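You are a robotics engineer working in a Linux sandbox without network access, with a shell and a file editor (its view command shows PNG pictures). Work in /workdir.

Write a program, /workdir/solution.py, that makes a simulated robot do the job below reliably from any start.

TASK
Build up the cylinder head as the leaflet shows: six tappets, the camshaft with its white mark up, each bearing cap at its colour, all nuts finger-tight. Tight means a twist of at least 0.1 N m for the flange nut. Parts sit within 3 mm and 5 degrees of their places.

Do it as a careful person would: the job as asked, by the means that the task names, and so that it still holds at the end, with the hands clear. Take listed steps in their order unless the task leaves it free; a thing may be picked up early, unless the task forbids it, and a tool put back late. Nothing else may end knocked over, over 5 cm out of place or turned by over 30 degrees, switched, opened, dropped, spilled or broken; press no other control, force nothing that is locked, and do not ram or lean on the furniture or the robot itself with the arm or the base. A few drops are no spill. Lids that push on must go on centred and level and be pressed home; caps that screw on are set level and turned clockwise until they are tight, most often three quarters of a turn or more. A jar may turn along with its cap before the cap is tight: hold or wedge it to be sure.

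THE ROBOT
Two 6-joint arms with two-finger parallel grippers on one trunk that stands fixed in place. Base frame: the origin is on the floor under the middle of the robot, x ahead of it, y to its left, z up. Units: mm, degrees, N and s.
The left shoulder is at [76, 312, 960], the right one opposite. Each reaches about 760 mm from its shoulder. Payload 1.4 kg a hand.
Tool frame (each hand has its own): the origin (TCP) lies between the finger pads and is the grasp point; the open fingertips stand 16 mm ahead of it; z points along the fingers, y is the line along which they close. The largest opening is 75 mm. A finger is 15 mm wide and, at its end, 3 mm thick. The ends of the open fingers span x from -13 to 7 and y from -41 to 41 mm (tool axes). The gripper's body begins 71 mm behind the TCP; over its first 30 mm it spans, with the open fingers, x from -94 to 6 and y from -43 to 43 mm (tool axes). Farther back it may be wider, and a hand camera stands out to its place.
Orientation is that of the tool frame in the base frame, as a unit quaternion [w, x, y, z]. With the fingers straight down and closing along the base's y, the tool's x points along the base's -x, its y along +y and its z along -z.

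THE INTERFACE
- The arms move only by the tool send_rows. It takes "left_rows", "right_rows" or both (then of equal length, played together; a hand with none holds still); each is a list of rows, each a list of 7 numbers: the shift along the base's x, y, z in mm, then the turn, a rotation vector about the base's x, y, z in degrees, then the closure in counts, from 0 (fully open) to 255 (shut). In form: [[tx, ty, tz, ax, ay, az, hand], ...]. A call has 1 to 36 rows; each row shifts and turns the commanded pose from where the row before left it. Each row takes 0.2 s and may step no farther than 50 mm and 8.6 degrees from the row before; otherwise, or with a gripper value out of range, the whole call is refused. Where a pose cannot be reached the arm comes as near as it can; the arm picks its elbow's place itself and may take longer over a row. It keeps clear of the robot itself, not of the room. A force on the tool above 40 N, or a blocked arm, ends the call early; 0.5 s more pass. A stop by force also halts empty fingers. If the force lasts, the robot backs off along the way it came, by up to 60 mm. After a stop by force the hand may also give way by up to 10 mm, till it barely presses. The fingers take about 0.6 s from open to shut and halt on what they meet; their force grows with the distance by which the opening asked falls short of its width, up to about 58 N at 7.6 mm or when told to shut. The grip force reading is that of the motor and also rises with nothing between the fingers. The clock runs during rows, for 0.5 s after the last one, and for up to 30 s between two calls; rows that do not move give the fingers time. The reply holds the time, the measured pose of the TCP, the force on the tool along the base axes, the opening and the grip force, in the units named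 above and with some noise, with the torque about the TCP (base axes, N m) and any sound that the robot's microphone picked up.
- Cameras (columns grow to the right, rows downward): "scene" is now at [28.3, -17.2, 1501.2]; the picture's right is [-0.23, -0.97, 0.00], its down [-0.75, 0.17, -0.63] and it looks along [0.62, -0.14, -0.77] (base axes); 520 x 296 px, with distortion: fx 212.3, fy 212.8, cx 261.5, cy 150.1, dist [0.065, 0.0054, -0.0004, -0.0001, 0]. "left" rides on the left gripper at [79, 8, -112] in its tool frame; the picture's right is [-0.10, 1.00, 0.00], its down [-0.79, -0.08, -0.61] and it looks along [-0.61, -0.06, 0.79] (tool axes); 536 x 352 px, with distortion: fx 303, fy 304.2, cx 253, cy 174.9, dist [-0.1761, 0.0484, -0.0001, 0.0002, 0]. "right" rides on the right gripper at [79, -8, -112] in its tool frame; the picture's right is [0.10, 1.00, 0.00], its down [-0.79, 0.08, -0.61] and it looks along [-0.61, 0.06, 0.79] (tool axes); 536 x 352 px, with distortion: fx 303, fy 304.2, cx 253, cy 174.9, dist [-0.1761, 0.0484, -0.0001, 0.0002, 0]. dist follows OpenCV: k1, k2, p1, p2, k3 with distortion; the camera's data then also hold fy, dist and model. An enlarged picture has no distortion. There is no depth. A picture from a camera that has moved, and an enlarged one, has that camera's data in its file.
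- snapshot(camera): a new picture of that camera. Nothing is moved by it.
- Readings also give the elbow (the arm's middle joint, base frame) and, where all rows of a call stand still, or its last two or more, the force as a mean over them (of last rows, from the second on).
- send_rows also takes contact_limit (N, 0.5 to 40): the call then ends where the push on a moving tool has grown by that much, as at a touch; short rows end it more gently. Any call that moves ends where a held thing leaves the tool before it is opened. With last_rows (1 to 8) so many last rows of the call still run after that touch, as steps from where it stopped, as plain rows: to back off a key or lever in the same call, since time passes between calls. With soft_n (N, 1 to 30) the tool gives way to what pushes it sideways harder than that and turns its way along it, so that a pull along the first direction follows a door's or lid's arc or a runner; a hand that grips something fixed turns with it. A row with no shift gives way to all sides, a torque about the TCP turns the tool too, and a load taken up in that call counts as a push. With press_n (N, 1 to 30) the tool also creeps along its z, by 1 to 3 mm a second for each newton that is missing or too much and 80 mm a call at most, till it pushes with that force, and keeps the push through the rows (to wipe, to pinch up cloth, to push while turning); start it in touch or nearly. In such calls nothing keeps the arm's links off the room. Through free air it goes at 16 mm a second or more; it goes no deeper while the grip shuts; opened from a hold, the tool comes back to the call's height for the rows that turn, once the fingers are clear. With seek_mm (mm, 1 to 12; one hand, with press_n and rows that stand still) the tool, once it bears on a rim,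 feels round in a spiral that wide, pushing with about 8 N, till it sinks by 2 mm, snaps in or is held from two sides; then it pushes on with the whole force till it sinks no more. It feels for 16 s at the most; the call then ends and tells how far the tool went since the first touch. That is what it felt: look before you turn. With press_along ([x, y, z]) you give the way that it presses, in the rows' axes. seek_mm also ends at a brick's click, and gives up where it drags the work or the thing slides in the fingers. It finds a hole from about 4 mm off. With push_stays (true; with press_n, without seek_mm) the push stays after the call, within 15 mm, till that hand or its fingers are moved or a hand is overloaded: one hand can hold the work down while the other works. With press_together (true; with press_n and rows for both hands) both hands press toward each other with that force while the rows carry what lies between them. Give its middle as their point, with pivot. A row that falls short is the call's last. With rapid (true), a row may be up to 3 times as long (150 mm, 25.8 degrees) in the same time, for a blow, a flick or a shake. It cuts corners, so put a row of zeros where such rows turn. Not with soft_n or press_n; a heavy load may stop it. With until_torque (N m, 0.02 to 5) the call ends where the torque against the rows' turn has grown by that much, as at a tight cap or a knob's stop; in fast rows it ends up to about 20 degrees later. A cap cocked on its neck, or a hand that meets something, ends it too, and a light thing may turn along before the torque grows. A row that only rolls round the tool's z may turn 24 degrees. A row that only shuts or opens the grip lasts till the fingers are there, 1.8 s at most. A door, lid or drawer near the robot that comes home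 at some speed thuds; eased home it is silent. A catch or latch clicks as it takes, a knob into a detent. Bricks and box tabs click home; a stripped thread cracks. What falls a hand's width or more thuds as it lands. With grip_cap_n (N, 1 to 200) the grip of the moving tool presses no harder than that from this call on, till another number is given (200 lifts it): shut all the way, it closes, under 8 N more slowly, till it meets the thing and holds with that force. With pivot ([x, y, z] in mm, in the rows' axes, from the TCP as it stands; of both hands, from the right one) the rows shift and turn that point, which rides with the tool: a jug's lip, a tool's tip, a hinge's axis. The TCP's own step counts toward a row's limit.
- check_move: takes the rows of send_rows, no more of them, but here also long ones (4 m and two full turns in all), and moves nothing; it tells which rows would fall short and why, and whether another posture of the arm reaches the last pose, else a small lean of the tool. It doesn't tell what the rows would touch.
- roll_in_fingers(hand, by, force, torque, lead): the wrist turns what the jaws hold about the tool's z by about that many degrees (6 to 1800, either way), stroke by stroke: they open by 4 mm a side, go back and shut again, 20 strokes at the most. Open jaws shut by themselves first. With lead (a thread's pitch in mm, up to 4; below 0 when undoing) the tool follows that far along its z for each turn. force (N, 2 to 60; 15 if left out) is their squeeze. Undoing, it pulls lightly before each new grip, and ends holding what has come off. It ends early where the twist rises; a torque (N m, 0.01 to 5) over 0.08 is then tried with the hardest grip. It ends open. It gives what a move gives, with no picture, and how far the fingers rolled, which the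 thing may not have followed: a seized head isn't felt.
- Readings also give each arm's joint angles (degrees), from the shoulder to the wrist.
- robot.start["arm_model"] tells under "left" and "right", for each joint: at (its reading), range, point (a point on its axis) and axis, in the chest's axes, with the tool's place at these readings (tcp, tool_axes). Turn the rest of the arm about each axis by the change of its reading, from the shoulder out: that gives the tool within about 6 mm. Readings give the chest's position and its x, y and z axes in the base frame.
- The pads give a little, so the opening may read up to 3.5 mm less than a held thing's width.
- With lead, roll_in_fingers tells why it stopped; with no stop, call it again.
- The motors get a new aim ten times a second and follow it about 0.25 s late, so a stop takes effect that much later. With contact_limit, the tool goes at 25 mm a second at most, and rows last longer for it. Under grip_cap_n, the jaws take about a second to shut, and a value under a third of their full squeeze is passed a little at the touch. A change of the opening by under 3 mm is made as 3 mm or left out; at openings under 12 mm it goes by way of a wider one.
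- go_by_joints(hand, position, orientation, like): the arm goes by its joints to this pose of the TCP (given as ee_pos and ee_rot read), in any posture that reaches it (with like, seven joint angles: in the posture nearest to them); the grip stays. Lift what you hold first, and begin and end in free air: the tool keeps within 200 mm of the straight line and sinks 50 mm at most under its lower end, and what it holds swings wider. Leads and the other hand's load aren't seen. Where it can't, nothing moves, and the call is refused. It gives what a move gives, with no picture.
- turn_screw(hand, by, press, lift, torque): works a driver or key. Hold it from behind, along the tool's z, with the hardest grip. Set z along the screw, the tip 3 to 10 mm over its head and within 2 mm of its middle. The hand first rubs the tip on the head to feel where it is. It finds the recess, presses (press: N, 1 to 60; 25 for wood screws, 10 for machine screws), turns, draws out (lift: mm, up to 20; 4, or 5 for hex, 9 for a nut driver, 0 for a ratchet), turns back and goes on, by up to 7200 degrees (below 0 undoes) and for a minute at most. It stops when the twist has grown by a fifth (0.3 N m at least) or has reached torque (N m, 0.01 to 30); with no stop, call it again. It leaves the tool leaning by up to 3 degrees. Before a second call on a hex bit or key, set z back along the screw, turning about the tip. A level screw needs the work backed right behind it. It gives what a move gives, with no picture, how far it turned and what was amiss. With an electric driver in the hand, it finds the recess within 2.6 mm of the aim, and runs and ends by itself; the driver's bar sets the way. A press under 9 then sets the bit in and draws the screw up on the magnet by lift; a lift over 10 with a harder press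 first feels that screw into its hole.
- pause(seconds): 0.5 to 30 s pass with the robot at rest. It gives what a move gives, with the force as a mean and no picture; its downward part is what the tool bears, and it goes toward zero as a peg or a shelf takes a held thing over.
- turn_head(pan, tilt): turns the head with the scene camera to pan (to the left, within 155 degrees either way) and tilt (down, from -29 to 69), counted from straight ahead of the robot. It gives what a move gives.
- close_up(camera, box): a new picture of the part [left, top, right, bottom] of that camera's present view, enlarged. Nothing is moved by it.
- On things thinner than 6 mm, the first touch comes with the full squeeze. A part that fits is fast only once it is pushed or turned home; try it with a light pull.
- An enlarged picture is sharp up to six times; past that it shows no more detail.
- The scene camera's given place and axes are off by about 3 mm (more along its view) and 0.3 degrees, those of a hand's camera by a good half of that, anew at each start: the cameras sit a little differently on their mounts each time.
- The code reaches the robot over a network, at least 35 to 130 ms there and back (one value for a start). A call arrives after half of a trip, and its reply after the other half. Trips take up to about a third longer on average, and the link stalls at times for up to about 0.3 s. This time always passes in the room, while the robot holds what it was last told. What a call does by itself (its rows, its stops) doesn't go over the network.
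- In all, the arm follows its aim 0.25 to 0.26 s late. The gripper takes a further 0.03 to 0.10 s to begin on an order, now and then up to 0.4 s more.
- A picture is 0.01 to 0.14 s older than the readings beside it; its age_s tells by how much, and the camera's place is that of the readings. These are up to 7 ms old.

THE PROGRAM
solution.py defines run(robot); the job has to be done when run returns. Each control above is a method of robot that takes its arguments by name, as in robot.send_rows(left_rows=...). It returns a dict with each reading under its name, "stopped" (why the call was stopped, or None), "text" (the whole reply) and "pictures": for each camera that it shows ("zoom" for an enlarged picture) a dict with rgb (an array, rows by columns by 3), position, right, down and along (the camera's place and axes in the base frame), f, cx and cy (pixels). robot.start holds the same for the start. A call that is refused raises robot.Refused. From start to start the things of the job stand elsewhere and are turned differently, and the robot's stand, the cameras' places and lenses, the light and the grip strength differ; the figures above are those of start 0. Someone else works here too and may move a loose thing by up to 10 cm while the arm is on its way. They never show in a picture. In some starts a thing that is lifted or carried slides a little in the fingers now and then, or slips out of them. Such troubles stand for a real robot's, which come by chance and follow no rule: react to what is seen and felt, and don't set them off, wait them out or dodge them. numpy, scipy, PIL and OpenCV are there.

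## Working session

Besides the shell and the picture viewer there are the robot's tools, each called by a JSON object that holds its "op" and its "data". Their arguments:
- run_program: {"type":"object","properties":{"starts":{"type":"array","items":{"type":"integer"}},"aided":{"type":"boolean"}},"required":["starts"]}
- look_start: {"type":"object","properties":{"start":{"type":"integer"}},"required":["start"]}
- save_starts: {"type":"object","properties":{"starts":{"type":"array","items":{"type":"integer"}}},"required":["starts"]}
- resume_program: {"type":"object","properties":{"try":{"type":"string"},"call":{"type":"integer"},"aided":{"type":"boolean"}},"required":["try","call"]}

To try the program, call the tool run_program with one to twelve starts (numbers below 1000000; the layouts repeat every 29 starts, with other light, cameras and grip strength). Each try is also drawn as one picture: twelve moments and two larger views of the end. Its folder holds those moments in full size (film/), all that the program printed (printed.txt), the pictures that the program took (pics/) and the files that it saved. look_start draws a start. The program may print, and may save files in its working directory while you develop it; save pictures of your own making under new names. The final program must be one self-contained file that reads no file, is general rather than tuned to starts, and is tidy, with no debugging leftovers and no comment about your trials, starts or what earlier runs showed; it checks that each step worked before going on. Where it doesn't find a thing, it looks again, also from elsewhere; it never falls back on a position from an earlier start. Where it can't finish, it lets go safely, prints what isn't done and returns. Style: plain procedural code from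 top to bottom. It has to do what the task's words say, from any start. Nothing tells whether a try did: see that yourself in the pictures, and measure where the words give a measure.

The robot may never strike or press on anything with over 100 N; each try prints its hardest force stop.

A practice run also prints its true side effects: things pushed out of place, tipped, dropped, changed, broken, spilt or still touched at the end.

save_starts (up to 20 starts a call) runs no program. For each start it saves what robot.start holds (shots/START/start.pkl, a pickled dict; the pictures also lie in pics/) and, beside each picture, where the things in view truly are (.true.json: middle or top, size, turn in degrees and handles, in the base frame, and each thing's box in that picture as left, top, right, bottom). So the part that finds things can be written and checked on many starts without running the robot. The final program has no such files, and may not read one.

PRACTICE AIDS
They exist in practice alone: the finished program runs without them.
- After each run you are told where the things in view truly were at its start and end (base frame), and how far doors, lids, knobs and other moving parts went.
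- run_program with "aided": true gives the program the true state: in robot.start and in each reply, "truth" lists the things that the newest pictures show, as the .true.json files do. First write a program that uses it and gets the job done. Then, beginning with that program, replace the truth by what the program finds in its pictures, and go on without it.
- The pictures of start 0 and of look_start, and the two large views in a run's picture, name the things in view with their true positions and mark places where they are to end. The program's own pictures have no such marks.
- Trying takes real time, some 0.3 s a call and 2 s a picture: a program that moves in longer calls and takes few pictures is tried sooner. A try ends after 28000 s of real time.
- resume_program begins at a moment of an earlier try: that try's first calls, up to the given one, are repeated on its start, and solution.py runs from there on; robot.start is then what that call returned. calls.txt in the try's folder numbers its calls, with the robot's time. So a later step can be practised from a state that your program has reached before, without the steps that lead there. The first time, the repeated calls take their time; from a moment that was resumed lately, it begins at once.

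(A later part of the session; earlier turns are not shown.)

```bash
cd /workdir && cat src/5_survey.py src/5b_parts.py src/6_plan.py
```

```text
# ---------------------------------------------------------------- finding the things

def paint(rgb, colour):
    """How plainly pixels show a mark's colour, from 0 to 1."""
    r, g, b = np.moveaxis(np.log(rgb + 0.03), -1, 0)
    lead = {'red': r - g - 0.35, 'yellow': np.minimum(g - b - 0.5, 0.8 - r + g), 'blue': b - r - 0.15}[colour]
    return np.clip(lead / 0.4, 0, 1)


def head_guesses(view):
    """Poses at which the head's six colour marks would match the view."""
    grid = np.stack(np.meshgrid(np.arange(330, 800, 2.5), np.arange(-330, 330, 2.5), [826.0], indexing='ij'), -1)[:, :, 0]
    guesses = []
    for yaw in (0, -5, 5, -10, 10):
        score = np.mean([np.sqrt(paint(sample(view['rgb'], project(view, grid + apply(spin(2, yaw), (x, y, z)))), colour))
                         for colour, y in BEARINGS.items() for x, z in ((-33.3, 16.2), (-49.2, 4.7))], 0)
        score = cv2.GaussianBlur(score, (0, 0), 1.5)
        guesses.append((score.max(), shift(grid.reshape(-1, 3)[score.argmax()]) @ spin(2, yaw)))
    return [T for score, T in sorted(guesses, key=lambda guess: -guess[0])[:2]]


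def wake(robot):
    world.update(robot=robot, base=np.eye(4), lenses=dict(robot.start['pictures']), parts=[], fixtures=[])
    for hand, arm in arms.items():
        arm.update(errors=ERROR_MEAN.copy(), doubt=np.diag(ERROR_SPREAD ** 2), part=None, load=0.0, load_at=np.zeros(3), asked=OPEN,
                   lead=np.array([-LEAD, LEAD]), kick=np.array([KICK, KICK]),
                   mount=inv(read_pose(robot.start, hand)) @ camera_in_base(robot.start['pictures'][hand]))
    note(robot.start)
    for arm in arms.values():
        arm['aim'] = arm['q']


def parked(hand):
    return inverse(hand, shift(230, 500 * HANDS[hand], 1020) @ reach(0, 0))


def find_head():
    """Finds the head with the scene camera and makes its frame the world's."""
    note(world['robot'].turn_head(pan=0, tilt=57))
    take('scene')
    for guess in head_guesses(take('scene', (540, 0, 830), 900)):
        T, _, support = find([take('scene', guess[:3, 3] - (0, 0, 20), 400)], head_model, guess, spread(10, 10, 6, 0.3, 0.3, 4), 12)
        if support > 0.45:
            world['base'] = inv(T)
            world['scene'] = inv(T) @ world['scene']
            return
    raise Trouble('the cylinder head is not in sight')


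def find_fingers(hand):
    """Sets the hand camera's mount by where the open fingers show in its picture."""
    view = take(hand, apply(tool_pose(hand), (5, 0, 5)), 130)
    view['barred'][:] = 0
    T, _, support = find([view], fingers_model, view['tool'], spread(2.5, 2.5, 2.5, 0.1, 0.1, 0.1), 6)
    if support > 0.5:
        arms[hand]['mount'] = inv(T) @ view['tool'] @ arms[hand]['mount']
    return support > 0.5


def sight_head(hand, views, within=0):
    """Refines an arm's errors from views of the head, all taken where the arm now stands."""
    arm = arms[hand]
    camera = camera_pose(hand)
    J = np.array([six(camera @ inv(camera_pose(hand, arm['errors'] + d))) for d in 0.01 * np.eye(30)]).T / 0.01
    doubt = J @ arm['doubt'] @ J.T
    if within:
        rolls = [camera @ spin(2, a) @ inv(camera) for a in ((0, -3, 3, -6, 6) if within > 20 else (0,))]
        T, left, support = find(views, head_model, np.eye(4), doubt, within, rolls)
    else:
        T, left, support = fit(views, head_model, np.eye(4), doubt, blurs=(5, 3, 1.7, 1), edge_error=0.6)
    if support < 0.4:
        return support
    gain, truly = arm['doubt'] @ J.T @ inv(doubt), inv(T) @ camera
    for _ in range(3):
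        arm['errors'] = arm['errors'] + gain @ six(camera_pose(hand) @ inv(truly))
    arm['doubt'] = arm['doubt'] - gain @ (doubt - left) @ gain.T
    for view in views:
        view.update(pose=camera_pose(hand), tool=tool_pose(hand))
    return support


def corners(solid, margin=0):
    x, y, a, b, r, bottom, top = solid
    return list(itertools.product((x - a - r - margin, x + a + r + margin), (y - b - r - margin, y + b + r + margin), (bottom, top + margin)))


def grid_of(xs, ys, z):
    return np.stack(np.meshgrid(xs, ys, [z], indexing='ij'), -1)[:, :, 0]


def without_head(view):
    """The view with the head barred."""
    view = dict(view, barred=view['barred'].copy())
    for solid in HEAD_SOLIDS + [(0, 10, 30, 145, 0, 0, 57)] * any(part['kind'] == 'camshaft' for part in fitted()):
        blot(view, corners(solid, 2.5))
    return view


def find_leaflet():
    """The pose of the leaflet, by the pale border of its sheet."""
    view = without_head(take('scene', (220, 0, 20), 1000))
    white, grid = view['rgb'].min(2), grid_of(np.arange(90, 330, 3), np.arange(-300, 300, 3), TABLE)
    up = (LEAFLET[0] - LEAFLET[1]) / 304
    pairs = [((0, y, 0) + 5 * up, (-9, y, 0)) for y in range(-200, 201, 25)]
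    pairs += [(k * up + (0, 204 * s, 0), k * up + (0, 220 * s, 0)) for k in range(10, 280, 30) for s in (-1, 1)]
    guesses = []
    for yaw in range(-24, 25, 3):
        inside, outside = (np.array([sample(white, project(view, grid + apply(spin(2, yaw), point))) for point in side]) for side in zip(*pairs))
        score = np.clip(inside - outside, -0.1, 0.15).mean(0)
        guesses.append((score.max(), shift(grid.reshape(-1, 3)[score.argmax()]) @ spin(2, yaw)))
    T, _, support = fit([view], leaflet_model, max(guesses, key=lambda guess: guess[0])[1], spread(9, 9, 1, 0.3, 0.3, 3), blurs=(8, 5, 3, 2))
    if support < 0.4:
        raise Trouble('the leaflet is not in sight')
    return T


TABLE_GRID = grid_of(np.arange(-330, 340, 1.5), np.arange(-640, 640, 1.5), TABLE + 10)


def table_map(view):
    """A view of the table as from above: the log of its colours over those of the wood round about."""
    uv = project(view, TABLE_GRID)
    inside = (uv > 1).all(2) & (uv < np.array(view['barred'].shape[::-1]) - 2).all(2)
    inside &= (apply(inv(view['pose']), TABLE_GRID)[..., 2] > 60) & (sample(view['barred'], uv) == 0)
    colours = sample(view['rgb'], uv)
    colours[~inside] = np.median(colours[inside], 0) if inside.any() else 0
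    wood = cv2.medianBlur((colours * 255).astype(np.uint8), 61) / np.float32(255)
    return np.log((colours + 0.03) / (wood + 0.03)) * inside[..., None]


def peaks(score, least, apart):
    """Places on the table grid where a score is highest round about."""
    tops = (score == cv2.dilate(score, np.ones((apart, apart)))) & (score > least)
    return sorted(zip(score[tops], TABLE_GRID[tops]), key=lambda peak: -peak[0])[:12]


def standing(view, point, height):
    """Where a thing stands whose point at this height shows at a point of the table grid."""
    eye = view['pose'][:3, 3]
    return shift(eye + (point - eye) * (TABLE + height - eye[2]) / (point[2] - eye[2]) - (0, 0, height))


def hints(view):
    """Guesses at parts, by colour: the score, the name, and poses to try."""
    r, g, b = np.moveaxis(table_map(view), -1, 0)
    steel = np.clip((b - r) / 0.25, 0, 1)
    brass = np.clip(np.maximum(g - b - 0.1, -(r + g) / 2 - 0.5) / 0.4, 0, 1) * (b - r < 0.3)
    blurred = lambda image, mm: cv2.GaussianBlur(image, (0, 0), mm / 1.5)
    found = [(score, 'tappet', [standing(view, at, 15)]) for score, at in peaks(blurred(steel, 7), 0.25, 15)]
    found += [(score, 'nut', [standing(view, at, 6) @ spin(2, turn) for turn in (0, 20, 40)]) for score, at in peaks(blurred(brass, 4), 0.2, 11)]
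    marks = {'red': np.minimum(r - g - 0.4, r - b - 0.2), 'yellow': np.minimum(g - b - 0.5, g + 0.1), 'blue': b - r - 0.9}
    for colour, lead in marks.items():
        for score, at in peaks(blurred(np.clip(lead / 0.3, 0, 1), 4), 0.3, 31):
            found.append((score, colour + ' cap', [standing(view, at, 18) @ spin(2, turn) for turn in range(0, 180, 12)]))
    bar = np.zeros((165, 165), np.float32)
    bar[76:89] = 1 / (13 * 165)
    bar[62:68] = bar[97:103] = -0.5 / (12 * 165)
    small = cv2.resize(steel, None, fx=1 / 3, fy=1 / 3, interpolation=cv2.INTER_AREA)
    best = (0,)
    for turn in range(0, 180, 4):
        kernel = cv2.resize(cv2.warpAffine(bar, cv2.getRotationMatrix2D((82, 82), turn, 1), bar.shape), (55, 55), interpolation=cv2.INTER_AREA)
        score = cv2.filter2D(small, -1, 9 * kernel, borderType=cv2.BORDER_CONSTANT)
        i, j = np.unravel_index(score.argmax(), score.shape)
        best = max(best, (score.max(), turn, 3 * i, 3 * j))
    if best[0] > 0.3:
        T = standing(view, TABLE_GRID[best[2] + 1, best[3] + 1], 38) @ shift(0, 0, 35)
        found.append((best[0], 'camshaft', [T @ spin(2, best[1] + end) @ shift(0, -14, 0) for end in (0, 180)]))
    return found


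def kind_of(name):
    return name.split()[-1]


def fitted():
    return [part for part in world['parts'] if part['state'] == 'fitted']


# ---------------------------------------------------------------- keeping clear

def block(a, b, spacing):
    """Points on the faces of the box with these opposite corners."""
    grid = np.stack(np.meshgrid(*[np.linspace(p, q, int(abs(p - q) / spacing) + 2) for p, q in zip(a, b)], indexing='ij'), -1)
    on_face = np.ones(grid.shape[:3], bool)
    on_face[1:-1, 1:-1, 1:-1] = False
    return grid[on_face]


def finger_points(gap, spacing):
    rows = []
    for z in np.r_[np.arange(15, -20, -spacing), np.arange(-20, -71, -2 * spacing)]:
        back, front, thick = (np.interp(-z, [-section[0] for section in FINGER], [section[k] for section in FINGER]) for k in (1, 2, 3))
        step = spacing * (1 if z > -20 else 2)
        rows += [block((back, gap / 2 + y, z), (front, gap / 2 + y, z), wide)[::4] for y, wide in ((thick, step), (0, 2 * step))]
    return np.vstack(rows + [row * (1, -1, 1) for row in rows])


BODY = np.vstack([block((-94, -52, -101), (8, 52, -68), 14), block((-84, -40, -205), (-4, 40, -101), 25),
                  block((0, -12, -142), (75, 12, -120), 13),
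                  apply(shift(79, 0, -112) @ spin(1, -37.6), block((-15, -23, -26), (15, 23, 2), 12))])


def obstacles(without=None):
    """Everything that stands about, as pairs of a pose and a solid."""
    things = [(np.eye(4), HEAD_SOLIDS)] + world['fixtures']
    things += [(part['pose'], KINDS[part['kind']]['solids']) for part in world['parts']
               if part is not without and part['state'] != 'held']
    return [(T, solid) for T, solids in things for solid in solids]


def clearance(points, around):
    """For each set of points, its least distance (up to 30 mm) from the obstacles."""
    points = points.astype(np.float32)
    room = np.full(len(points), 30, np.float32)
    low, high = points.min(0), points.max(0)
    for T, (x, y, a, b, radius, bottom, top) in around:
        centre = apply(T, (x, y, top)).astype(np.float32)
        extent = np.abs(T[:2, :2]) @ (a, b) + radius + 30
        near = (low[:, 2] < centre[2] + 30) & (low[:, :2] < centre[:2] + extent).all(1) & (high[:, :2] > centre[:2] - extent).all(1)
        if near.any():
            local = points[:, near] - centre
            flat = np.maximum(np.abs(local[..., :2] @ T[:2, :2].astype(np.float32)) - np.float32((a, b)), 0)
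            room = np.minimum(room, np.maximum(np.hypot(flat[..., 0], flat[..., 1]) - radius, local[..., 2]).min(1))
    return room


def hand_room(poses, gap, around, spacing):
    """Clearance of the hand at these tool poses. The fingertips may come near the table."""
    body = apply(poses, BODY)
    room = np.minimum(clearance(body, around), body[..., 2].min(1) - TABLE) - 3
    fingers = apply(poses[room > 0], finger_points(gap, spacing))
    if len(fingers):
        room[room > 0] = np.min([room[room > 0], clearance(fingers, around), 8 * (fingers[..., 2].min(1) - TABLE)], 0)
    return room


def rising(hand, q, stride=20):
    """Postures ever higher than q: straight up while the arm is long enough, then by the shoulder."""
    path = [q]
    for _ in range(12):
        up = joints_for(hand, shift(0, 0, stride) @ tool_pose(hand, path[-1]))
        path.append(up if joint_room(up) > 3 else path[-1] - (0, stride / 8, 0, 0, 0, 0))
    return path


def travel(hand, goal, gap=None):
    """Goes to a posture by the lowest way that is well clear of everything."""
    arm, around = arms[hand], obstacles()
    up, down = rising(hand, arm['q']), rising(hand, goal)
    best = (-np.inf,)
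    for a, b in sorted(itertools.product((0, 1, 2, 4, 6, 9, 12), repeat=2), key=sum):
        poses = tool_pose(hand, np.linspace(up[a], down[b], int(np.abs(up[a] - down[b]).max() / 2.5) + 2))
        room = hand_room(poses, max(arm['gap'], gap or 0), around, 8).min()
        if arm['part']:
            load = apply(poses @ arm['held'], np.vstack(hulls(arm['part']['kind'])))
            room = min(room, clearance(load, around).min(), load[..., 2].min() - TABLE)
        best = max(best, (room, a, b))
        if room > 20:
            break
    room, a, b = best
    if room < 3:
        raise Trouble('the %s hand has no clear way' % hand)
    if a:
        follow(hand, up[1:a + 1], rest=0)
    follow(hand, down[b::-1], gap)


# ---------------------------------------------------------------- choosing grips

def pinch(lowest, tilt, turn=0):
    """Tool pose that puts the fingertips over a point, their lowest corner at this height."""
    t = np.radians(tilt)
    return shift(0, 0, lowest + 5.6 * (np.cos(t) + abs(np.sin(t)))) @ reach(turn, tilt) @ shift(-0.3, 0, -9.4)


TILTS = (-20, -10, 0, 10, 20, 30, 38, 45, 50, 55)
# How deep a part is guided into its place before it is let go, and what it costs to make do with less.
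SINKS = {'tappet': ((7, 0), (4, 4), (1, 11)), 'nut': ((2, 0),), 'cap': ((22, 0), (14, 4)), 'camshaft': ((4, 0),)}


def grips(kind):
    """Ways to hold a part: the tool's pose in its frame, how deep it is guided in, and a cost."""
    if kind == 'tappet':
        return [(pinch(lowest, tilt), sink, cost + abs(tilt - 10) / 25) for tilt in TILTS
                for lowest, (sink, cost) in zip((13, 16, 18), SINKS[kind])] + [
            (pinch(lowest, tilt) @ shift(0, 0, -2.5), 1, 15) for lowest, tilt in ((17.5, 58), (19, 60))]
    if kind == 'nut':
        return [(pinch(4, tilt), 2, abs(tilt - 10) / 8) for tilt in TILTS]
    if kind == 'cap':
        return [(shift(np.clip((tilt - 21) / 6, -4, 3), 0, 0) @ pinch(9, tilt), sink, cost + abs(tilt - 10) / 12)
                for tilt in TILTS for sink, cost in SINKS[kind]]
    return [(shift(0, 40, 0) @ spin(1, lean) @ pinch(-7, tilt, turn), 4, abs(tilt - 20) / 12 + abs(lean) / 12)
            for tilt in range(-10, 45, 10) for lean in range(-50, 51, 10) for turn in (-90, 90)]


def pose_costs(hand, poses, gap, around, spacing, rise):
    """How awkward tool poses are, by the joints' and the hand's room; inf where they can't be had."""
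    cost = np.full(poses.shape[:-2], np.inf)
    joints = np.minimum(joint_room(joints_for(hand, poses)), joint_room(joints_for(hand, shift(0, 0, rise) @ poses)) + 3)
    if (joints > 5).any():
        room = hand_room(poses[joints > 5], gap, around, spacing)
        cost[joints > 5] = np.where(room > 0.5, 12 / np.maximum(room, 0.5), np.inf) + 40 / joints[joints > 5]
    return cost


def attitudes(kind, task):
    """Turns under which a part may be taken, put down or fitted, with their costs."""
    if kind == 'camshaft':
        ways = [(0, 0, 0)]
    elif kind == 'cap':
        ways = [(end + askew, 0, abs(askew) / 4) for end in (0, 180) for askew in ((0, -15, 15, -30, 30) if task == 'take' else (0,))]
    else:
        leans = (0, -4, 4) if (kind, task) == ('tappet', 'fit') else (0,)
        ways = [(turn, lean, abs(lean) / 2) for turn in range(0, 360, 10) for lean in leans]
    turn, lean, cost = np.array(ways, float).T
    return spin(2, turn) @ spin(0, lean), cost


def grip_costs(hand, part, T, task, ways):
    """For each way to hold a part at pose T, its least cost and the part's turn for that."""
    kind, (turns, extra) = KINDS[part['kind']], attitudes(part['kind'], task)
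    poses = np.array([shift(0, 0, -sink * (task == 'fit')) @ T @ turns @ grip for grip, sink, _ in ways])
    if task == 'fit':
        cost = pose_costs(hand, poses, kind['width'], obstacles(part), 2, 20) + extra + [[way[2]] for way in ways]
    else:
        cost = pose_costs(hand, poses, kind['opening'], obstacles(part), 6, 25) + extra
    return cost.min(1), turns[cost.argmin(1)]


def free_spots(part):
    """Poses at which a part could wait on the table, the roomiest first."""
    grid = apply(world['base'], [(x, y, 0) for x in range(270, 560, 45) for y in range(-330, 331, 55)])
    grid[:, 2] = TABLE
    ring = arc((0, 0, 0), 35 if part['kind'] == 'cap' else 15, 8)[:, :3]
    around = obstacles(part)
    room = np.array([clearance((spot + ring)[None], around)[0] for spot in grid])
    spots = sorted(grid[room > 25], key=lambda spot: np.linalg.norm(apply(inv(world['base']), spot)[:2] * (1, 0.6) - (370, 0)))
    return [shift(spot) @ spin(2, turn) for spot in spots[:14] for turn in ((0, 45, 90, 135) if part['kind'] == 'cap' else (0,))]


def route(parts, mouth):
    """The easiest way to bring one of the parts to the pose `mouth`.

    Returns the part, the hand, the part's turn in the grip, the grip, and a spot on the table
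    where it has to be put down for another grip, if there is need of that."""
    ways = grips(parts[0]['kind'])
    fitting = {hand: grip_costs(hand, parts[0], mouth, 'fit', ways)[0] for hand in HANDS}
    taking = [(part, hand, *grip_costs(hand, part, part['pose'], 'take', ways)) for part in parts for hand in HANDS]
    options = [((costs + fitting[hand])[k], part, hand, turns[k], ways[k][0], None)
               for part, hand, costs, turns in taking for k in [(costs + fitting[hand]).argmin()]]
    if min(option[0] for option in options) > min(costs.min() for costs in fitting.values()) + 11 and parts[0]['kind'] != 'camshaft':
        for spot in free_spots(parts[0]):
            there = {hand: grip_costs(hand, parts[0], spot, 'put', ways)[0] for hand in HANDS}
            onward = 4 + min((there[hand] + fitting[hand]).min() for hand in HANDS)
            options += [((costs + there[hand])[k] + onward, part, hand, turns[k], ways[k][0], spot)
                        for part, hand, costs, turns in taking if not part.get('moved') for k in [(costs + there[hand]).argmin()]]
    cost, *best = min(options, key=lambda option: option[0])
    if not np.isfinite(cost):
        raise Trouble('no hand can bring the %s to its place' % parts[0]['name'])
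    return best
```

```bash
cd /workdir && cat src/7_handle.py src/8_nuts.py src/9_job.py hooks.py exp_n.py
```

```text
# ---------------------------------------------------------------- taking and placing

def held_pose(hand):
    return tool_pose(hand) @ arms[hand]['held']


def tool_for(hand, T, height=0):
    """The tool pose that brings the held part to pose T, or that high over it."""
    return shift(0, 0, height) @ T @ inv(arms[hand]['held'])


def middle(part, T):
    return apply(T, (0, 20, 0) if part['kind'] == 'camshaft' else (0, 0, KINDS[part['kind']]['solids'][0][6] / 2))


def views_of(hand, part, T, width):
    if part['kind'] == 'camshaft':
        return [take(hand, middle(part, T), width + 40), take(hand)]
    return [take(hand, middle(part, T), width)]


def turns_of(kind):
    askew = KINDS[kind]['askew']
    return [spin(2, turn) for turn in ((0, -askew, askew) if askew else (0,))]


def look_at(hand, part, within):
    """Finds a loose part again with the hand's camera."""
    kind, start = KINDS[part['kind']], part['pose']
    doubt = spread(within, within, 3, 1, 3 if part['kind'] == 'camshaft' else 1, kind['askew'] or 0.01)
    T, _, support = find(views_of(hand, part, start, 70 + 2 * within), kind['model'], start, doubt, within, turns_of(part['kind']))
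    if support < 0.35:
        raise Trouble('the %s is not where it was' % part['name'])
    part['pose'] = shift(T[:3, 3] - start[:3, 3]) @ start if part['kind'] in ROUND else T
    return support


def look_at_load(hand, views, doubt):
    """Measures how the part sits in the fingers."""
    arm = arms[hand]
    kind, start = arm['part']['kind'], views[0]['tool'] @ arm['held']
    twist = {'tappet': 0.01, 'nut': 15}.get(kind, doubt)
    T, _, support = find([dict(view, barred=0 * view['barred']) for view in views], KINDS[kind]['model'], start,
                         spread(*[doubt] * 5, twist), 2 + 2 * doubt, turns_of(kind) if kind == 'nut' else (np.eye(4),), blurs=(3, 2, 1.3, 1))
    if support > 0.3:
        arm['held'] = inv(views[0]['tool']) @ T @ spin(2, -heading(inv(start) @ T) * (kind in ROUND))
    return support


def look_at_work(hand, wide=False, doubt=0.7):
    """Sights the part in the fingers, and the head round it."""
    arm = arms[hand]
    part = arm['part']
    views = views_of(hand, part, shift(0, 0, -6) @ held_pose(hand), 100)
    look_at_load(hand, views, doubt)
    if wide and len(views) == 1:
        views.append(take(hand))
    for view, hull in itertools.product(views, hulls(part['kind'], 1)):
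        blot(view, apply(held_pose(hand), hull))
    return sight_head(hand, views[::-1], 5 * wide)


def hold(hand, part):
    arms[hand].update(part=part, load=KINDS[part['kind']]['kg'] if part else 0)


def pick(hand, part, turn, grip):
    """Takes a part. `grip` is the tool's pose in the part's frame once that is turned by `turn`."""
    arm, kind = arms[hand], KINDS[part['kind']]
    travel(hand, joints_for(hand, shift(0, 0, 30) @ part['pose'] @ turn @ grip), kind['opening'])
    look_at(hand, part, 15)
    line(hand, part['pose'] @ turn @ grip, 6)
    look_at(hand, part, 3)
    settle(hand, part['pose'] @ turn @ grip, (1.8, 1.8, 1.5, 2.5, 2.5, 5), (0, 0, 9), tries=4)
    if abs(set_fingers(hand, 0, kind['squeeze']) - kind['width']) > 5:
        raise Trouble('the fingers have missed the %s' % part['name'])
    off = (inv(tool_pose(hand)) @ part['pose'] @ turn @ grip @ shift(0, 0, 9))[:3, 3]
    arm['held'] = shift(off[0], 0, off[2] - 9) @ inv(grip)
    arm['load_at'] = middle(part, arm['held'])
    part['state'] = 'held'
    hold(hand, part)
    line(hand, shift(0, 0, 30) @ tool_pose(hand), 8, free=False)
    look_at_load(hand, views_of(hand, part, held_pose(hand), 70), 1.5)


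def let_go(hand, gap):
    """Takes the strain off the arm, opens the fingers and draws them up."""
    arm = arms[hand]
    part = arm['part']
    part.update(pose=held_pose(hand), state='loose')
    hold(hand, None)
    rest = resting(hand, arm['q'])
    send(hand, [(rest, 0)] * 3 + [(rest, gap)] * 3)
    follow(hand, rising(hand, arm['q'], 8)[1:5], free=False)


def put_down(hand, spot):
    """Stands the held part on the table."""
    arm = arms[hand]
    part = arm['part']
    cost, turns = grip_costs(hand, part, spot, 'put', [(inv(arm['held']), 0, 0)])
    if not np.isfinite(cost[0]):
        raise Trouble('the %s cannot be put down' % part['name'])
    travel(hand, joints_for(hand, tool_for(hand, spot @ turns[0], 25)))
    look_at_load(hand, views_of(hand, part, held_pose(hand), 70), 2)
    line(hand, tool_for(hand, spot @ turns[0], -4), 4, free=False, rest=2)
    let_go(hand, KINDS[part['kind']]['opening'])
    part.update(pose=shift(*part['pose'][:2, 3], TABLE) @ spin(2, heading(part['pose'])), moved=True)


def align(hand, goal, hover):
    """Brings the held part to where the shoulder alone would lower it onto the pose `goal`."""
    arm = arms[hand]
    slack = np.array({'cap': (0.6, 0.6, 3, 2.5, 2.5, 1.2), 'camshaft': (1.5, 0.5, 4, 0.7, 1.5, 1)}.get(arm['part']['kind'], (0.6, 0.6, 3, 2.5, 2.5, 15)))
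    for _ in range(3):
        settle(hand, tool_for(hand, goal), slack, arm['held'][:3, 3], hover, 4)
        look_at_work(hand)
        miss = miss_at(hand, tool_for(hand, goal), arm['held'][:3, 3], True)[0] + (0, 0, hover, 0, 0, 0)
        if np.linalg.norm(miss / slack) < 1.4:
            return


def land(hand, height):
    """Lowers the held part toward a height by the shoulder alone; the other joints stay stuck."""
    arm = arms[hand]
    rate = jacobian(hand, arm['q'], arm['held'][:3, 3])[2, 1]
    change = np.eye(6)[1] * (height - held_pose(hand)[2, 3]) / rate
    follow(hand, [arm['q'] + change * k / 4 for k in range(1, 5)], free=False, rest=2)


def work_in(hand, T, force, sway):
    """Bears down toward tool pose T and pushes round in a widening circle, so that the part finds its way."""
    arm = arms[hand]
    q = joints_for(hand, T)
    centre = resting(hand, q) + np.eye(6)[1] * (arm['lead'][1, 1] - arm['lead'][0, 1]) / 2
    pushes = [(size * np.cos(k), size * np.sin(k), -force) for k, size in enumerate(np.linspace(*sway, 19))]
    send(hand, [(centre + lead_for(hand, q, push, arm['held'][:3, 3]), arm['asked']) for push in pushes + [(0, 0, -force)] * 2])


def attitude_for(hand, mouth):
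    """The pose in which the part, as it is now held, best starts into its place, and how deep it can be guided."""
    arm = arms[hand]
    ways = [(inv(arm['held']), sink, cost) for sink, cost in SINKS[arm['part']['kind']] + ((-2, 30),)]
    costs, turns = grip_costs(hand, arm['part'], mouth, 'fit', ways)
    if not np.isfinite(costs.min()):
        raise Trouble('the %s sits askew in the fingers' % arm['part']['name'])
    return mouth @ turns[costs.argmin()], ways[costs.argmin()][1]


def insert(hand, mouth):
    """Guides the held part into its place from the pose `mouth` on, and lets it go."""
    arm = arms[hand]
    kind = arm['part']['kind']
    for _ in range(3):
        goal, sink = attitude_for(hand, mouth)
        before = arm['held']
        travel(hand, joints_for(hand, tool_for(hand, goal, 35)))
        look_at_work(hand, True, 2)
        if np.abs(step_between(before, arm['held'])).max() < 4:
            break
    depth, hover = max(3, min(sink, 6)), 10 if kind == 'camshaft' else 5
    for attempt in range(3):
        line(hand, tool_for(hand, goal, hover + 2), 5, free=attempt == 0)
        look_at_work(hand, True)
        align(hand, goal, hover)
        land(hand, mouth[2, 3] - depth - 1)
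        look_at_work(hand)
        for sway in ((0.8, 1.5), (1.4, 2.2)):
            if held_pose(hand)[2, 3] > mouth[2, 3] - depth + 1.5:
                work_in(hand, tool_for(hand, goal, -depth), 0.5, sway)
                look_at_work(hand)
        if held_pose(hand)[2, 3] < mouth[2, 3] - min(sink - 1, 2):
            break
    else:
        raise Trouble('the %s does not go in' % arm['part']['name'])
    if held_pose(hand)[2, 3] > mouth[2, 3] - sink + 5:
        line(hand, tool_for(hand, goal, -sink), 4, free=False)
    let_go(hand, KINDS[kind]['width'] + (12 if kind == 'camshaft' else 6))


def inspect(hand, part, T, heights):
    """Measures a part on the head, near pose T or these heights over it."""
    kind = KINDS[part['kind']]
    views = views_of(hand, part, shift(0, 0, max(heights) / 2) @ T, 100)
    masked = [dict(view, barred=view['barred'].copy()) for view in views]
    for view, hull in itertools.product(masked, hulls(part['kind'], 1)):
        blot(view, np.vstack([apply(shift(0, 0, height) @ T, hull) for height in (0, max(heights))]))
    sight_head(hand, masked[::-1])
    views = [dict(view, pose=camera_pose(hand)) for view in views]
    doubt = {'camshaft': spread(1, 2, 2, 1, 5, 1), 'cap': spread(0.5, 0.5, 3, 2, 4, 1)}.get(part['kind'], spread(0.5, 0.5, 3, 2, 2, kind['askew'] or 0.01))
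    fits = [fit(views, kind['model'], shift(0, 0, height) @ T @ turn, doubt, blurs=(8, 5, 3, 1.7, 1))
            for height in heights for turn in (turns_of('nut') if part['kind'] == 'nut' else (np.eye(4),))]
    found, _, support = max(fits, key=lambda result: result[2])
    if support < 0.3:
        raise Trouble('the %s is not to be seen in its place' % part['name'])
    return found


# ---------------------------------------------------------------- turning the nuts
# The fingers hold the nut while the whole hand swings round the stud, stroke by stroke.

PITCH, NUT_OPENING = 1.25, 28


def stroke_for(part):
    """The hand, its grip and the first and last azimuth of the longest stroke round a nut."""
    x, y = part['place']
    around = [(T, solid) for T, solid in obstacles(part) if solid[:2] != (x, y) or solid[6] != STUD_TOP]
    azimuths, options = np.arange(170, -171, -5.0), []
    for hand, tilt in itertools.product(HANDS, TILTS):
        poses = shift(x, y, KINDS['nut']['seat']) @ spin(2, azimuths) @ pinch(4, tilt)
        ok = np.minimum(joint_room(joints_for(hand, poses)), joint_room(joints_for(hand, shift(0, 0, 14) @ poses))) > 6
        for lift in (0, 7):
            if ok.any():
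                ok[ok] = hand_room(shift(0, 0, lift) @ poses[ok], NUT_OPENING, around, 3) > 2
        for clear, run in itertools.groupby(zip(azimuths, ok), key=lambda pair: pair[1]):
            run = [azimuth for azimuth, _ in run]
            spare = run[0] - run[-1]
            span = min(spare // 60 * 60, 120) or spare
            if clear and span >= 35:
                first = (run[0] + run[-1] + span) / 2
                options.append((span + min(spare - span, 30) / 2 - 0.7 * abs(tilt - 10), hand, pinch(4, tilt), first, first - span))
    if not options:
        raise Trouble('no hand can turn the %s' % part['name'])
    return max(options, key=lambda option: option[0])[1:]


def tighten(part):
    """Runs a nut down its stud until it stands on the cap and resists the fingers."""
    hand, grip, first, last = stroke_for(part)
    arm, seat = arms[hand], KINDS['nut']['seat']
    park(other(hand))

    def at(azimuth, height):
        return shift(*part['place'], height) @ spin(2, azimuth) @ grip

    def swing(start, end, height, stride, **options):
        azimuths = np.linspace(start, end, int(np.ceil(abs(end - start) / stride)) + 1)[1:]
        return follow(hand, list(joints_for(hand, at(azimuths, height))), **options)

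    def measure(heights):
        part['pose'] = inspect(hand, part, shift(*part['place'], seat), [height - seat for height in heights])
        return part['pose'][2, 3]

    travel(hand, joints_for(hand, at(first, STUD_TOP + 20)), NUT_OPENING)
    sight_head(hand, [take(hand)], 6)
    height = measure(np.arange(seat, STUD_TOP, 2.5))
    line(hand, at(first, height), 5)
    resisted, unseen = 0, np.inf
    for _ in range(int(4500 / (first - last))):
        if unseen >= 350 or height < seat + 1:
            height, unseen = measure([height]), 0
        if resisted >= 2 and height < seat + 0.7:
            follow(hand, rising(hand, arm['q'], 8)[1:5], free=False)
            return
        settle(hand, at(first, height), (3, 3, 2.5, 5, 5, 12), (0, 0, 9), tries=2)
        gently = height - PITCH * (first - last) / 360 < seat + 0.3
        stopped = swing(first, last, height, 4 if gently else 7, free=False, regrip=0, grip_cap_n=40, **({'until_torque': 0.2} if gently else {}))
        resisted += stopped
        reached = heading(tool_pose(hand) @ inv(grip)) if stopped else last
        height, unseen = max(seat, height - PITCH * (first - reached) / 360), unseen + first - last
        swing(min(reached, first - 1), first, height, 7, regrip=NUT_OPENING)
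    raise Trouble('the %s does not become tight' % part['name'])


# ---------------------------------------------------------------- the job

def other(hand):
    return 'right' if hand == 'left' else 'left'


def park(hand):
    if np.abs(arms[hand]['q'] - parked(hand)).max() > 8:
        travel(hand, parked(hand))


def get_bearings(hand):
    """Learns an arm's errors from two looks at the head."""
    s = HANDS[hand]
    for place, azimuth, within in (((-70, 70 * s, 110), -25 * s, 45), ((-40, 60 * s, 90), -60 * s, 10)):
        follow(hand, [joints_for(hand, shift(place) @ reach(azimuth, 25))], 30)
        if sight_head(hand, [take(hand)], within) < 0.4:
            raise Trouble('the %s hand does not see the head' % hand)


def fit_part(name, place):
    """Fetches a part of this name and fits it at a place (x, y) on the head."""
    for _ in range(3):
        parts = [part for part in world['parts'] if part['name'] == name and part['state'] == 'loose']
        if not parts:
            raise Trouble('no %s is in sight' % name)
        kind = KINDS[parts[0]['kind']]
        part, hand, turn, grip, spot = route(parts, shift(*place, kind['mouth']))
        park(other(hand))
        pick(hand, part, turn, grip)
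        if spot is None:
            break
        put_down(hand, spot)
    insert(hand, shift(*place, kind['mouth']))
    seated = shift(*place, kind['seat'])
    part['pose'] = inspect(hand, part, seated, np.arange(0, kind['mouth'] - kind['seat'] + 1, 3))
    part.update(state='fitted', place=place)
    return part


# ======== development hooks
import os, pickle, time
np.set_printoptions(precision=2, suppress=True, linewidth=200)
class Logged:
    def __init__(s, r): s.r = r; s.start = r.start; s.Refused = r.Refused; s.n = 0; s.last = r.start; s.f = open('log.txt', 'w'); s.t0 = time.time()
    def __getattr__(s, name):
        def call(**k):
            r = getattr(s.r, name)(**k); s.n += 1
            if 'left_ee_pos' in r: s.last = r
            s.reply = r
            brief = {a: (len(b) if a.endswith('rows') and not a.startswith('last') else b) for a, b in k.items()}
            hs = [h for h in HANDS if h + '_rows' in k or k.get('hand') == h]
            extra = [l for l in r['text'].split('\n') if not l.startswith(('time', 'left', 'right', 'chest', 'head'))]
            print(s.n, name, brief, 't', r.get('time'), *[(r.get(h + '_ee_pos'), r.get(h + '_wrist_force'), r.get(h + '_torque'), r.get(h + '_finger_gap'), r.get(h + '_grip_force')) for h in hs], extra if name != 'close_up' else '', file=s.f, flush=True)
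            return r
        return call
def say(*a):
    r = world['robot']; print('[%d]' % r.n, *a, file=r.f, flush=True); print('[%d]' % r.n, *a, file=open('say.txt', 'a'))
_take = take
def take(camera, around=None, width=None):
    v = _take(camera, around, width); v['n'] = world['robot'].n
    os.makedirs('my', exist_ok=True)
    pickle.dump(dict({a: b for a, b in v.items() if a not in ('smooth', 'rgb', 'barred')}, rgb=(v['rgb'] * 255 + .5).astype('u1'), barred=np.packbits(v['barred']), tag=world.get('tag'), read=camera_in_base(world['robot'].reply['pictures']['zoom']), q=arms.get(camera, {}).get('q'), fitted=list(world.get('fitted', []))), open('my/%04d.pkl' % v['n'], 'wb'))
    return v
def truth(name):
    return [t for t in world['robot'].last['truth'] if name in t['name']]
def go(h, T, gap=None): follow(h, [joints_for(h, T)], gap)
def sight(h, within=0, extra=(), held=None):
    T0 = tool_pose(h); vs = [take(h)] + list(extra)
    for v in vs if held is not None else (): blot(v, apply(v['tool'] @ held[0], held[1]))
    s = sight_head(h, vs, within); say('sight', round(s, 2), step_between(T0, tool_pose(h))); return vs
def begin(robot):
    wake(Logged(robot))
    for h in HANDS: go_by_joints(h, parked(h))
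    find_head(); say('head', six(inv(world['base'])))
    for h in HANDS: say('fingers', find_fingers(h), six(arms[h]['mount']))
def torques(h):
    r = world['robot'].last; return jacobian(h, arms[h]['q']).T @ np.r_[np.array(r[h + '_wrist_force']) / 1000 * 180 / np.pi, r[h + '_torque']]
def aided_parts():
    take('scene'); world['parts'] = []
    world['fixtures'] = [(world['base'], [(0, 0, 172, 500, 0, 0, 860), (60, 300, 0, 0, 60, 0, 1000), (60, -300, 0, 0, 60, 0, 1000)])]
    for t in world['robot'].last['truth']:
        k = [k for k in ('cradle', 'leaflet', 'camshaft', 'tappet', 'nut', 'cap') if k in t['name']]
        if k:
            k = k[0]; p = apply(world['base'], t['centre'])
            if k == 'leaflet': world['fixtures'].append((shift(p[0], p[1], TABLE) @ spin(2, 90 + t['yaw']), [(0, 0, 55 - 12 * i, 200, 0, 0, 68 * (i + 1)) for i in range(4)]))
            elif k == 'cradle': world['fixtures'].append((shift(p[0], p[1], TABLE) @ spin(2, 90 + t['yaw']), [(0, 0, 22, 100, 0, 0, 8), (0, 80, 22, 6, 0, 0, 34), (0, -80, 22, 6, 0, 0, 34)]))
            elif p[2] < -30: world['parts'].append(dict(kind=k, name=t['name'].split('-')[0] + ' cap' if k == 'cap' else k, state='loose', pose=shift(p[0], p[1], TABLE + 35 * (k == 'camshaft')) @ spin(2, {'cap': 90 + t['yaw'], 'camshaft': 90 + t['yaw']}.get(k, 0)) @ shift(0, -14 * (k == 'camshaft'), 0)))
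def traced(name, show):
    f = globals()[name]
    def g(*a, **k):
        world['tag'] = name; t0 = time.process_time(); r = f(*a, **k); say(name, *show(r, *a), *['cpu %.0f' % (time.process_time() - t0)] * (time.process_time() - t0 > 3)); return r
    globals()[name] = g
def hp(h): return six(shift(held_pose(h)[:3, 3]) @ held_pose(h) @ shift(0, 0, 0) @ inv(shift(held_pose(h)[:3, 3])) @ spin(2, -heading(held_pose(h)) * (arms[h]['part']['kind'] != 'camshaft'))) if arms[h]['part'] else six(tool_pose(h))[:3]
def hp(h):
    if not arms[h]['part']: return tool_pose(h)[:3, 3]
    T = held_pose(h); return six(T @ spin(2, -heading(T) if arms[h]['part']['kind'] in ROUND else -180 * (abs(heading(T)) > 90)))
def tilt_of(T): return round(np.degrees(np.arctan2(-T[2, 0], -T[2, 2])))
traced('look_at', lambda r, h, p, w: (round(r, 2), six(p['pose'])))
traced('look_at_work', lambda r, h, *a: (round(r, 2), hp(h)))
traced('look_at_load', lambda r, h, *a: (round(r, 2), arms[h]['held'][:3, 3]))
traced('settle', lambda r, h, *a: (round(r, 2), hp(h)))
traced('land', lambda r, h, *a: (hp(h), arms[h]['aim'] - arms[h]['q']))
traced('work_in', lambda r, h, *a: (hp(h), arms[h]['aim'] - arms[h]['q']))
traced('set_fingers', lambda r, h, *a: (r,))
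traced('pick', lambda r, h, *a: (six(inv(arms[h]['held'])),))
traced('let_go', lambda r, h, *a: ())
traced('inspect', lambda r, *a: (six(r),))
traced('route', lambda r, ps, m: ('=====', r[0]['name'], r[0]['pose'][:2, 3].round(), '->', m[:2, 3], r[1], 'az', round(heading(r[0]['pose'] @ r[2] @ r[3] @ spin(1, 180))), 'tilt', tilt_of(r[3]), 'via', None if r[4] is None else r[4][:2, 3].round()))
traced('attitude_for', lambda r, h, m: ('az', round(heading(r[0])), 'sink', r[1]))
traced('stroke_for', lambda r, p: ('=====', r[0], tilt_of(r[1]), r[2:]))
def save(name):
    pickle.dump(({k: v for k, v in world.items() if k != 'robot'}, arms), open('/workdir/tmp/state_%s.pkl' % name, 'wb')); say('SAVED', name)
def load(robot, name):
    w, a = pickle.load(open('/workdir/tmp/state_%s.pkl' % name, 'rb')); world.update(w, robot=Logged(robot))
    for h in HANDS: arms[h].update(a[h])
def attempt(f, *a):
    for k in range(2):
        try: return f(*a)
        except Trouble as e:
            say('TROUBLE', e)
            for h in HANDS:
                if arms[h]['part']: arms[h]['part']['state'] = 'loose'; hold(h, None); send(h, [(arms[h]['aim'], 40)] * 3)
                try: follow(h, rising(h, arms[h]['q'])[1:5], free=False); park(h)
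                except Trouble as e: say('TROUBLE again', e)
                go_by_joints(h, parked(h))
            note(world['robot'].pause(seconds=0.5)); note(world['robot'].turn_head(pan=0, tilt=57)); take('scene', (0, 0, 0), 500)
            fitted = [p for p in world['parts'] if p['state'] == 'fitted']; aided_parts(); world['parts'] += fitted
def run(robot):
    begin(robot); aided_parts()
    for h in HANDS: get_bearings(h); park(h)
    for y in BORES: attempt(fit_part, 'tappet', (0, y))
    attempt(fit_part, 'camshaft', (0, 0))
    for c, y in BEARINGS.items(): attempt(fit_part, c + ' cap', (0, y))
    for h in HANDS: park(h)
    take('scene', (0, 0, 0), 300); save('capped%d' % round(inv(world['base'])[0, 3]))
    for y, x in ((80, 24), (0, -24)):
        nut = attempt(fit_part, 'nut', (x, y))
        if nut: attempt(tighten, nut)
    for h in HANDS: park(h)
    take('scene', (0, 0, 0), 300)
```

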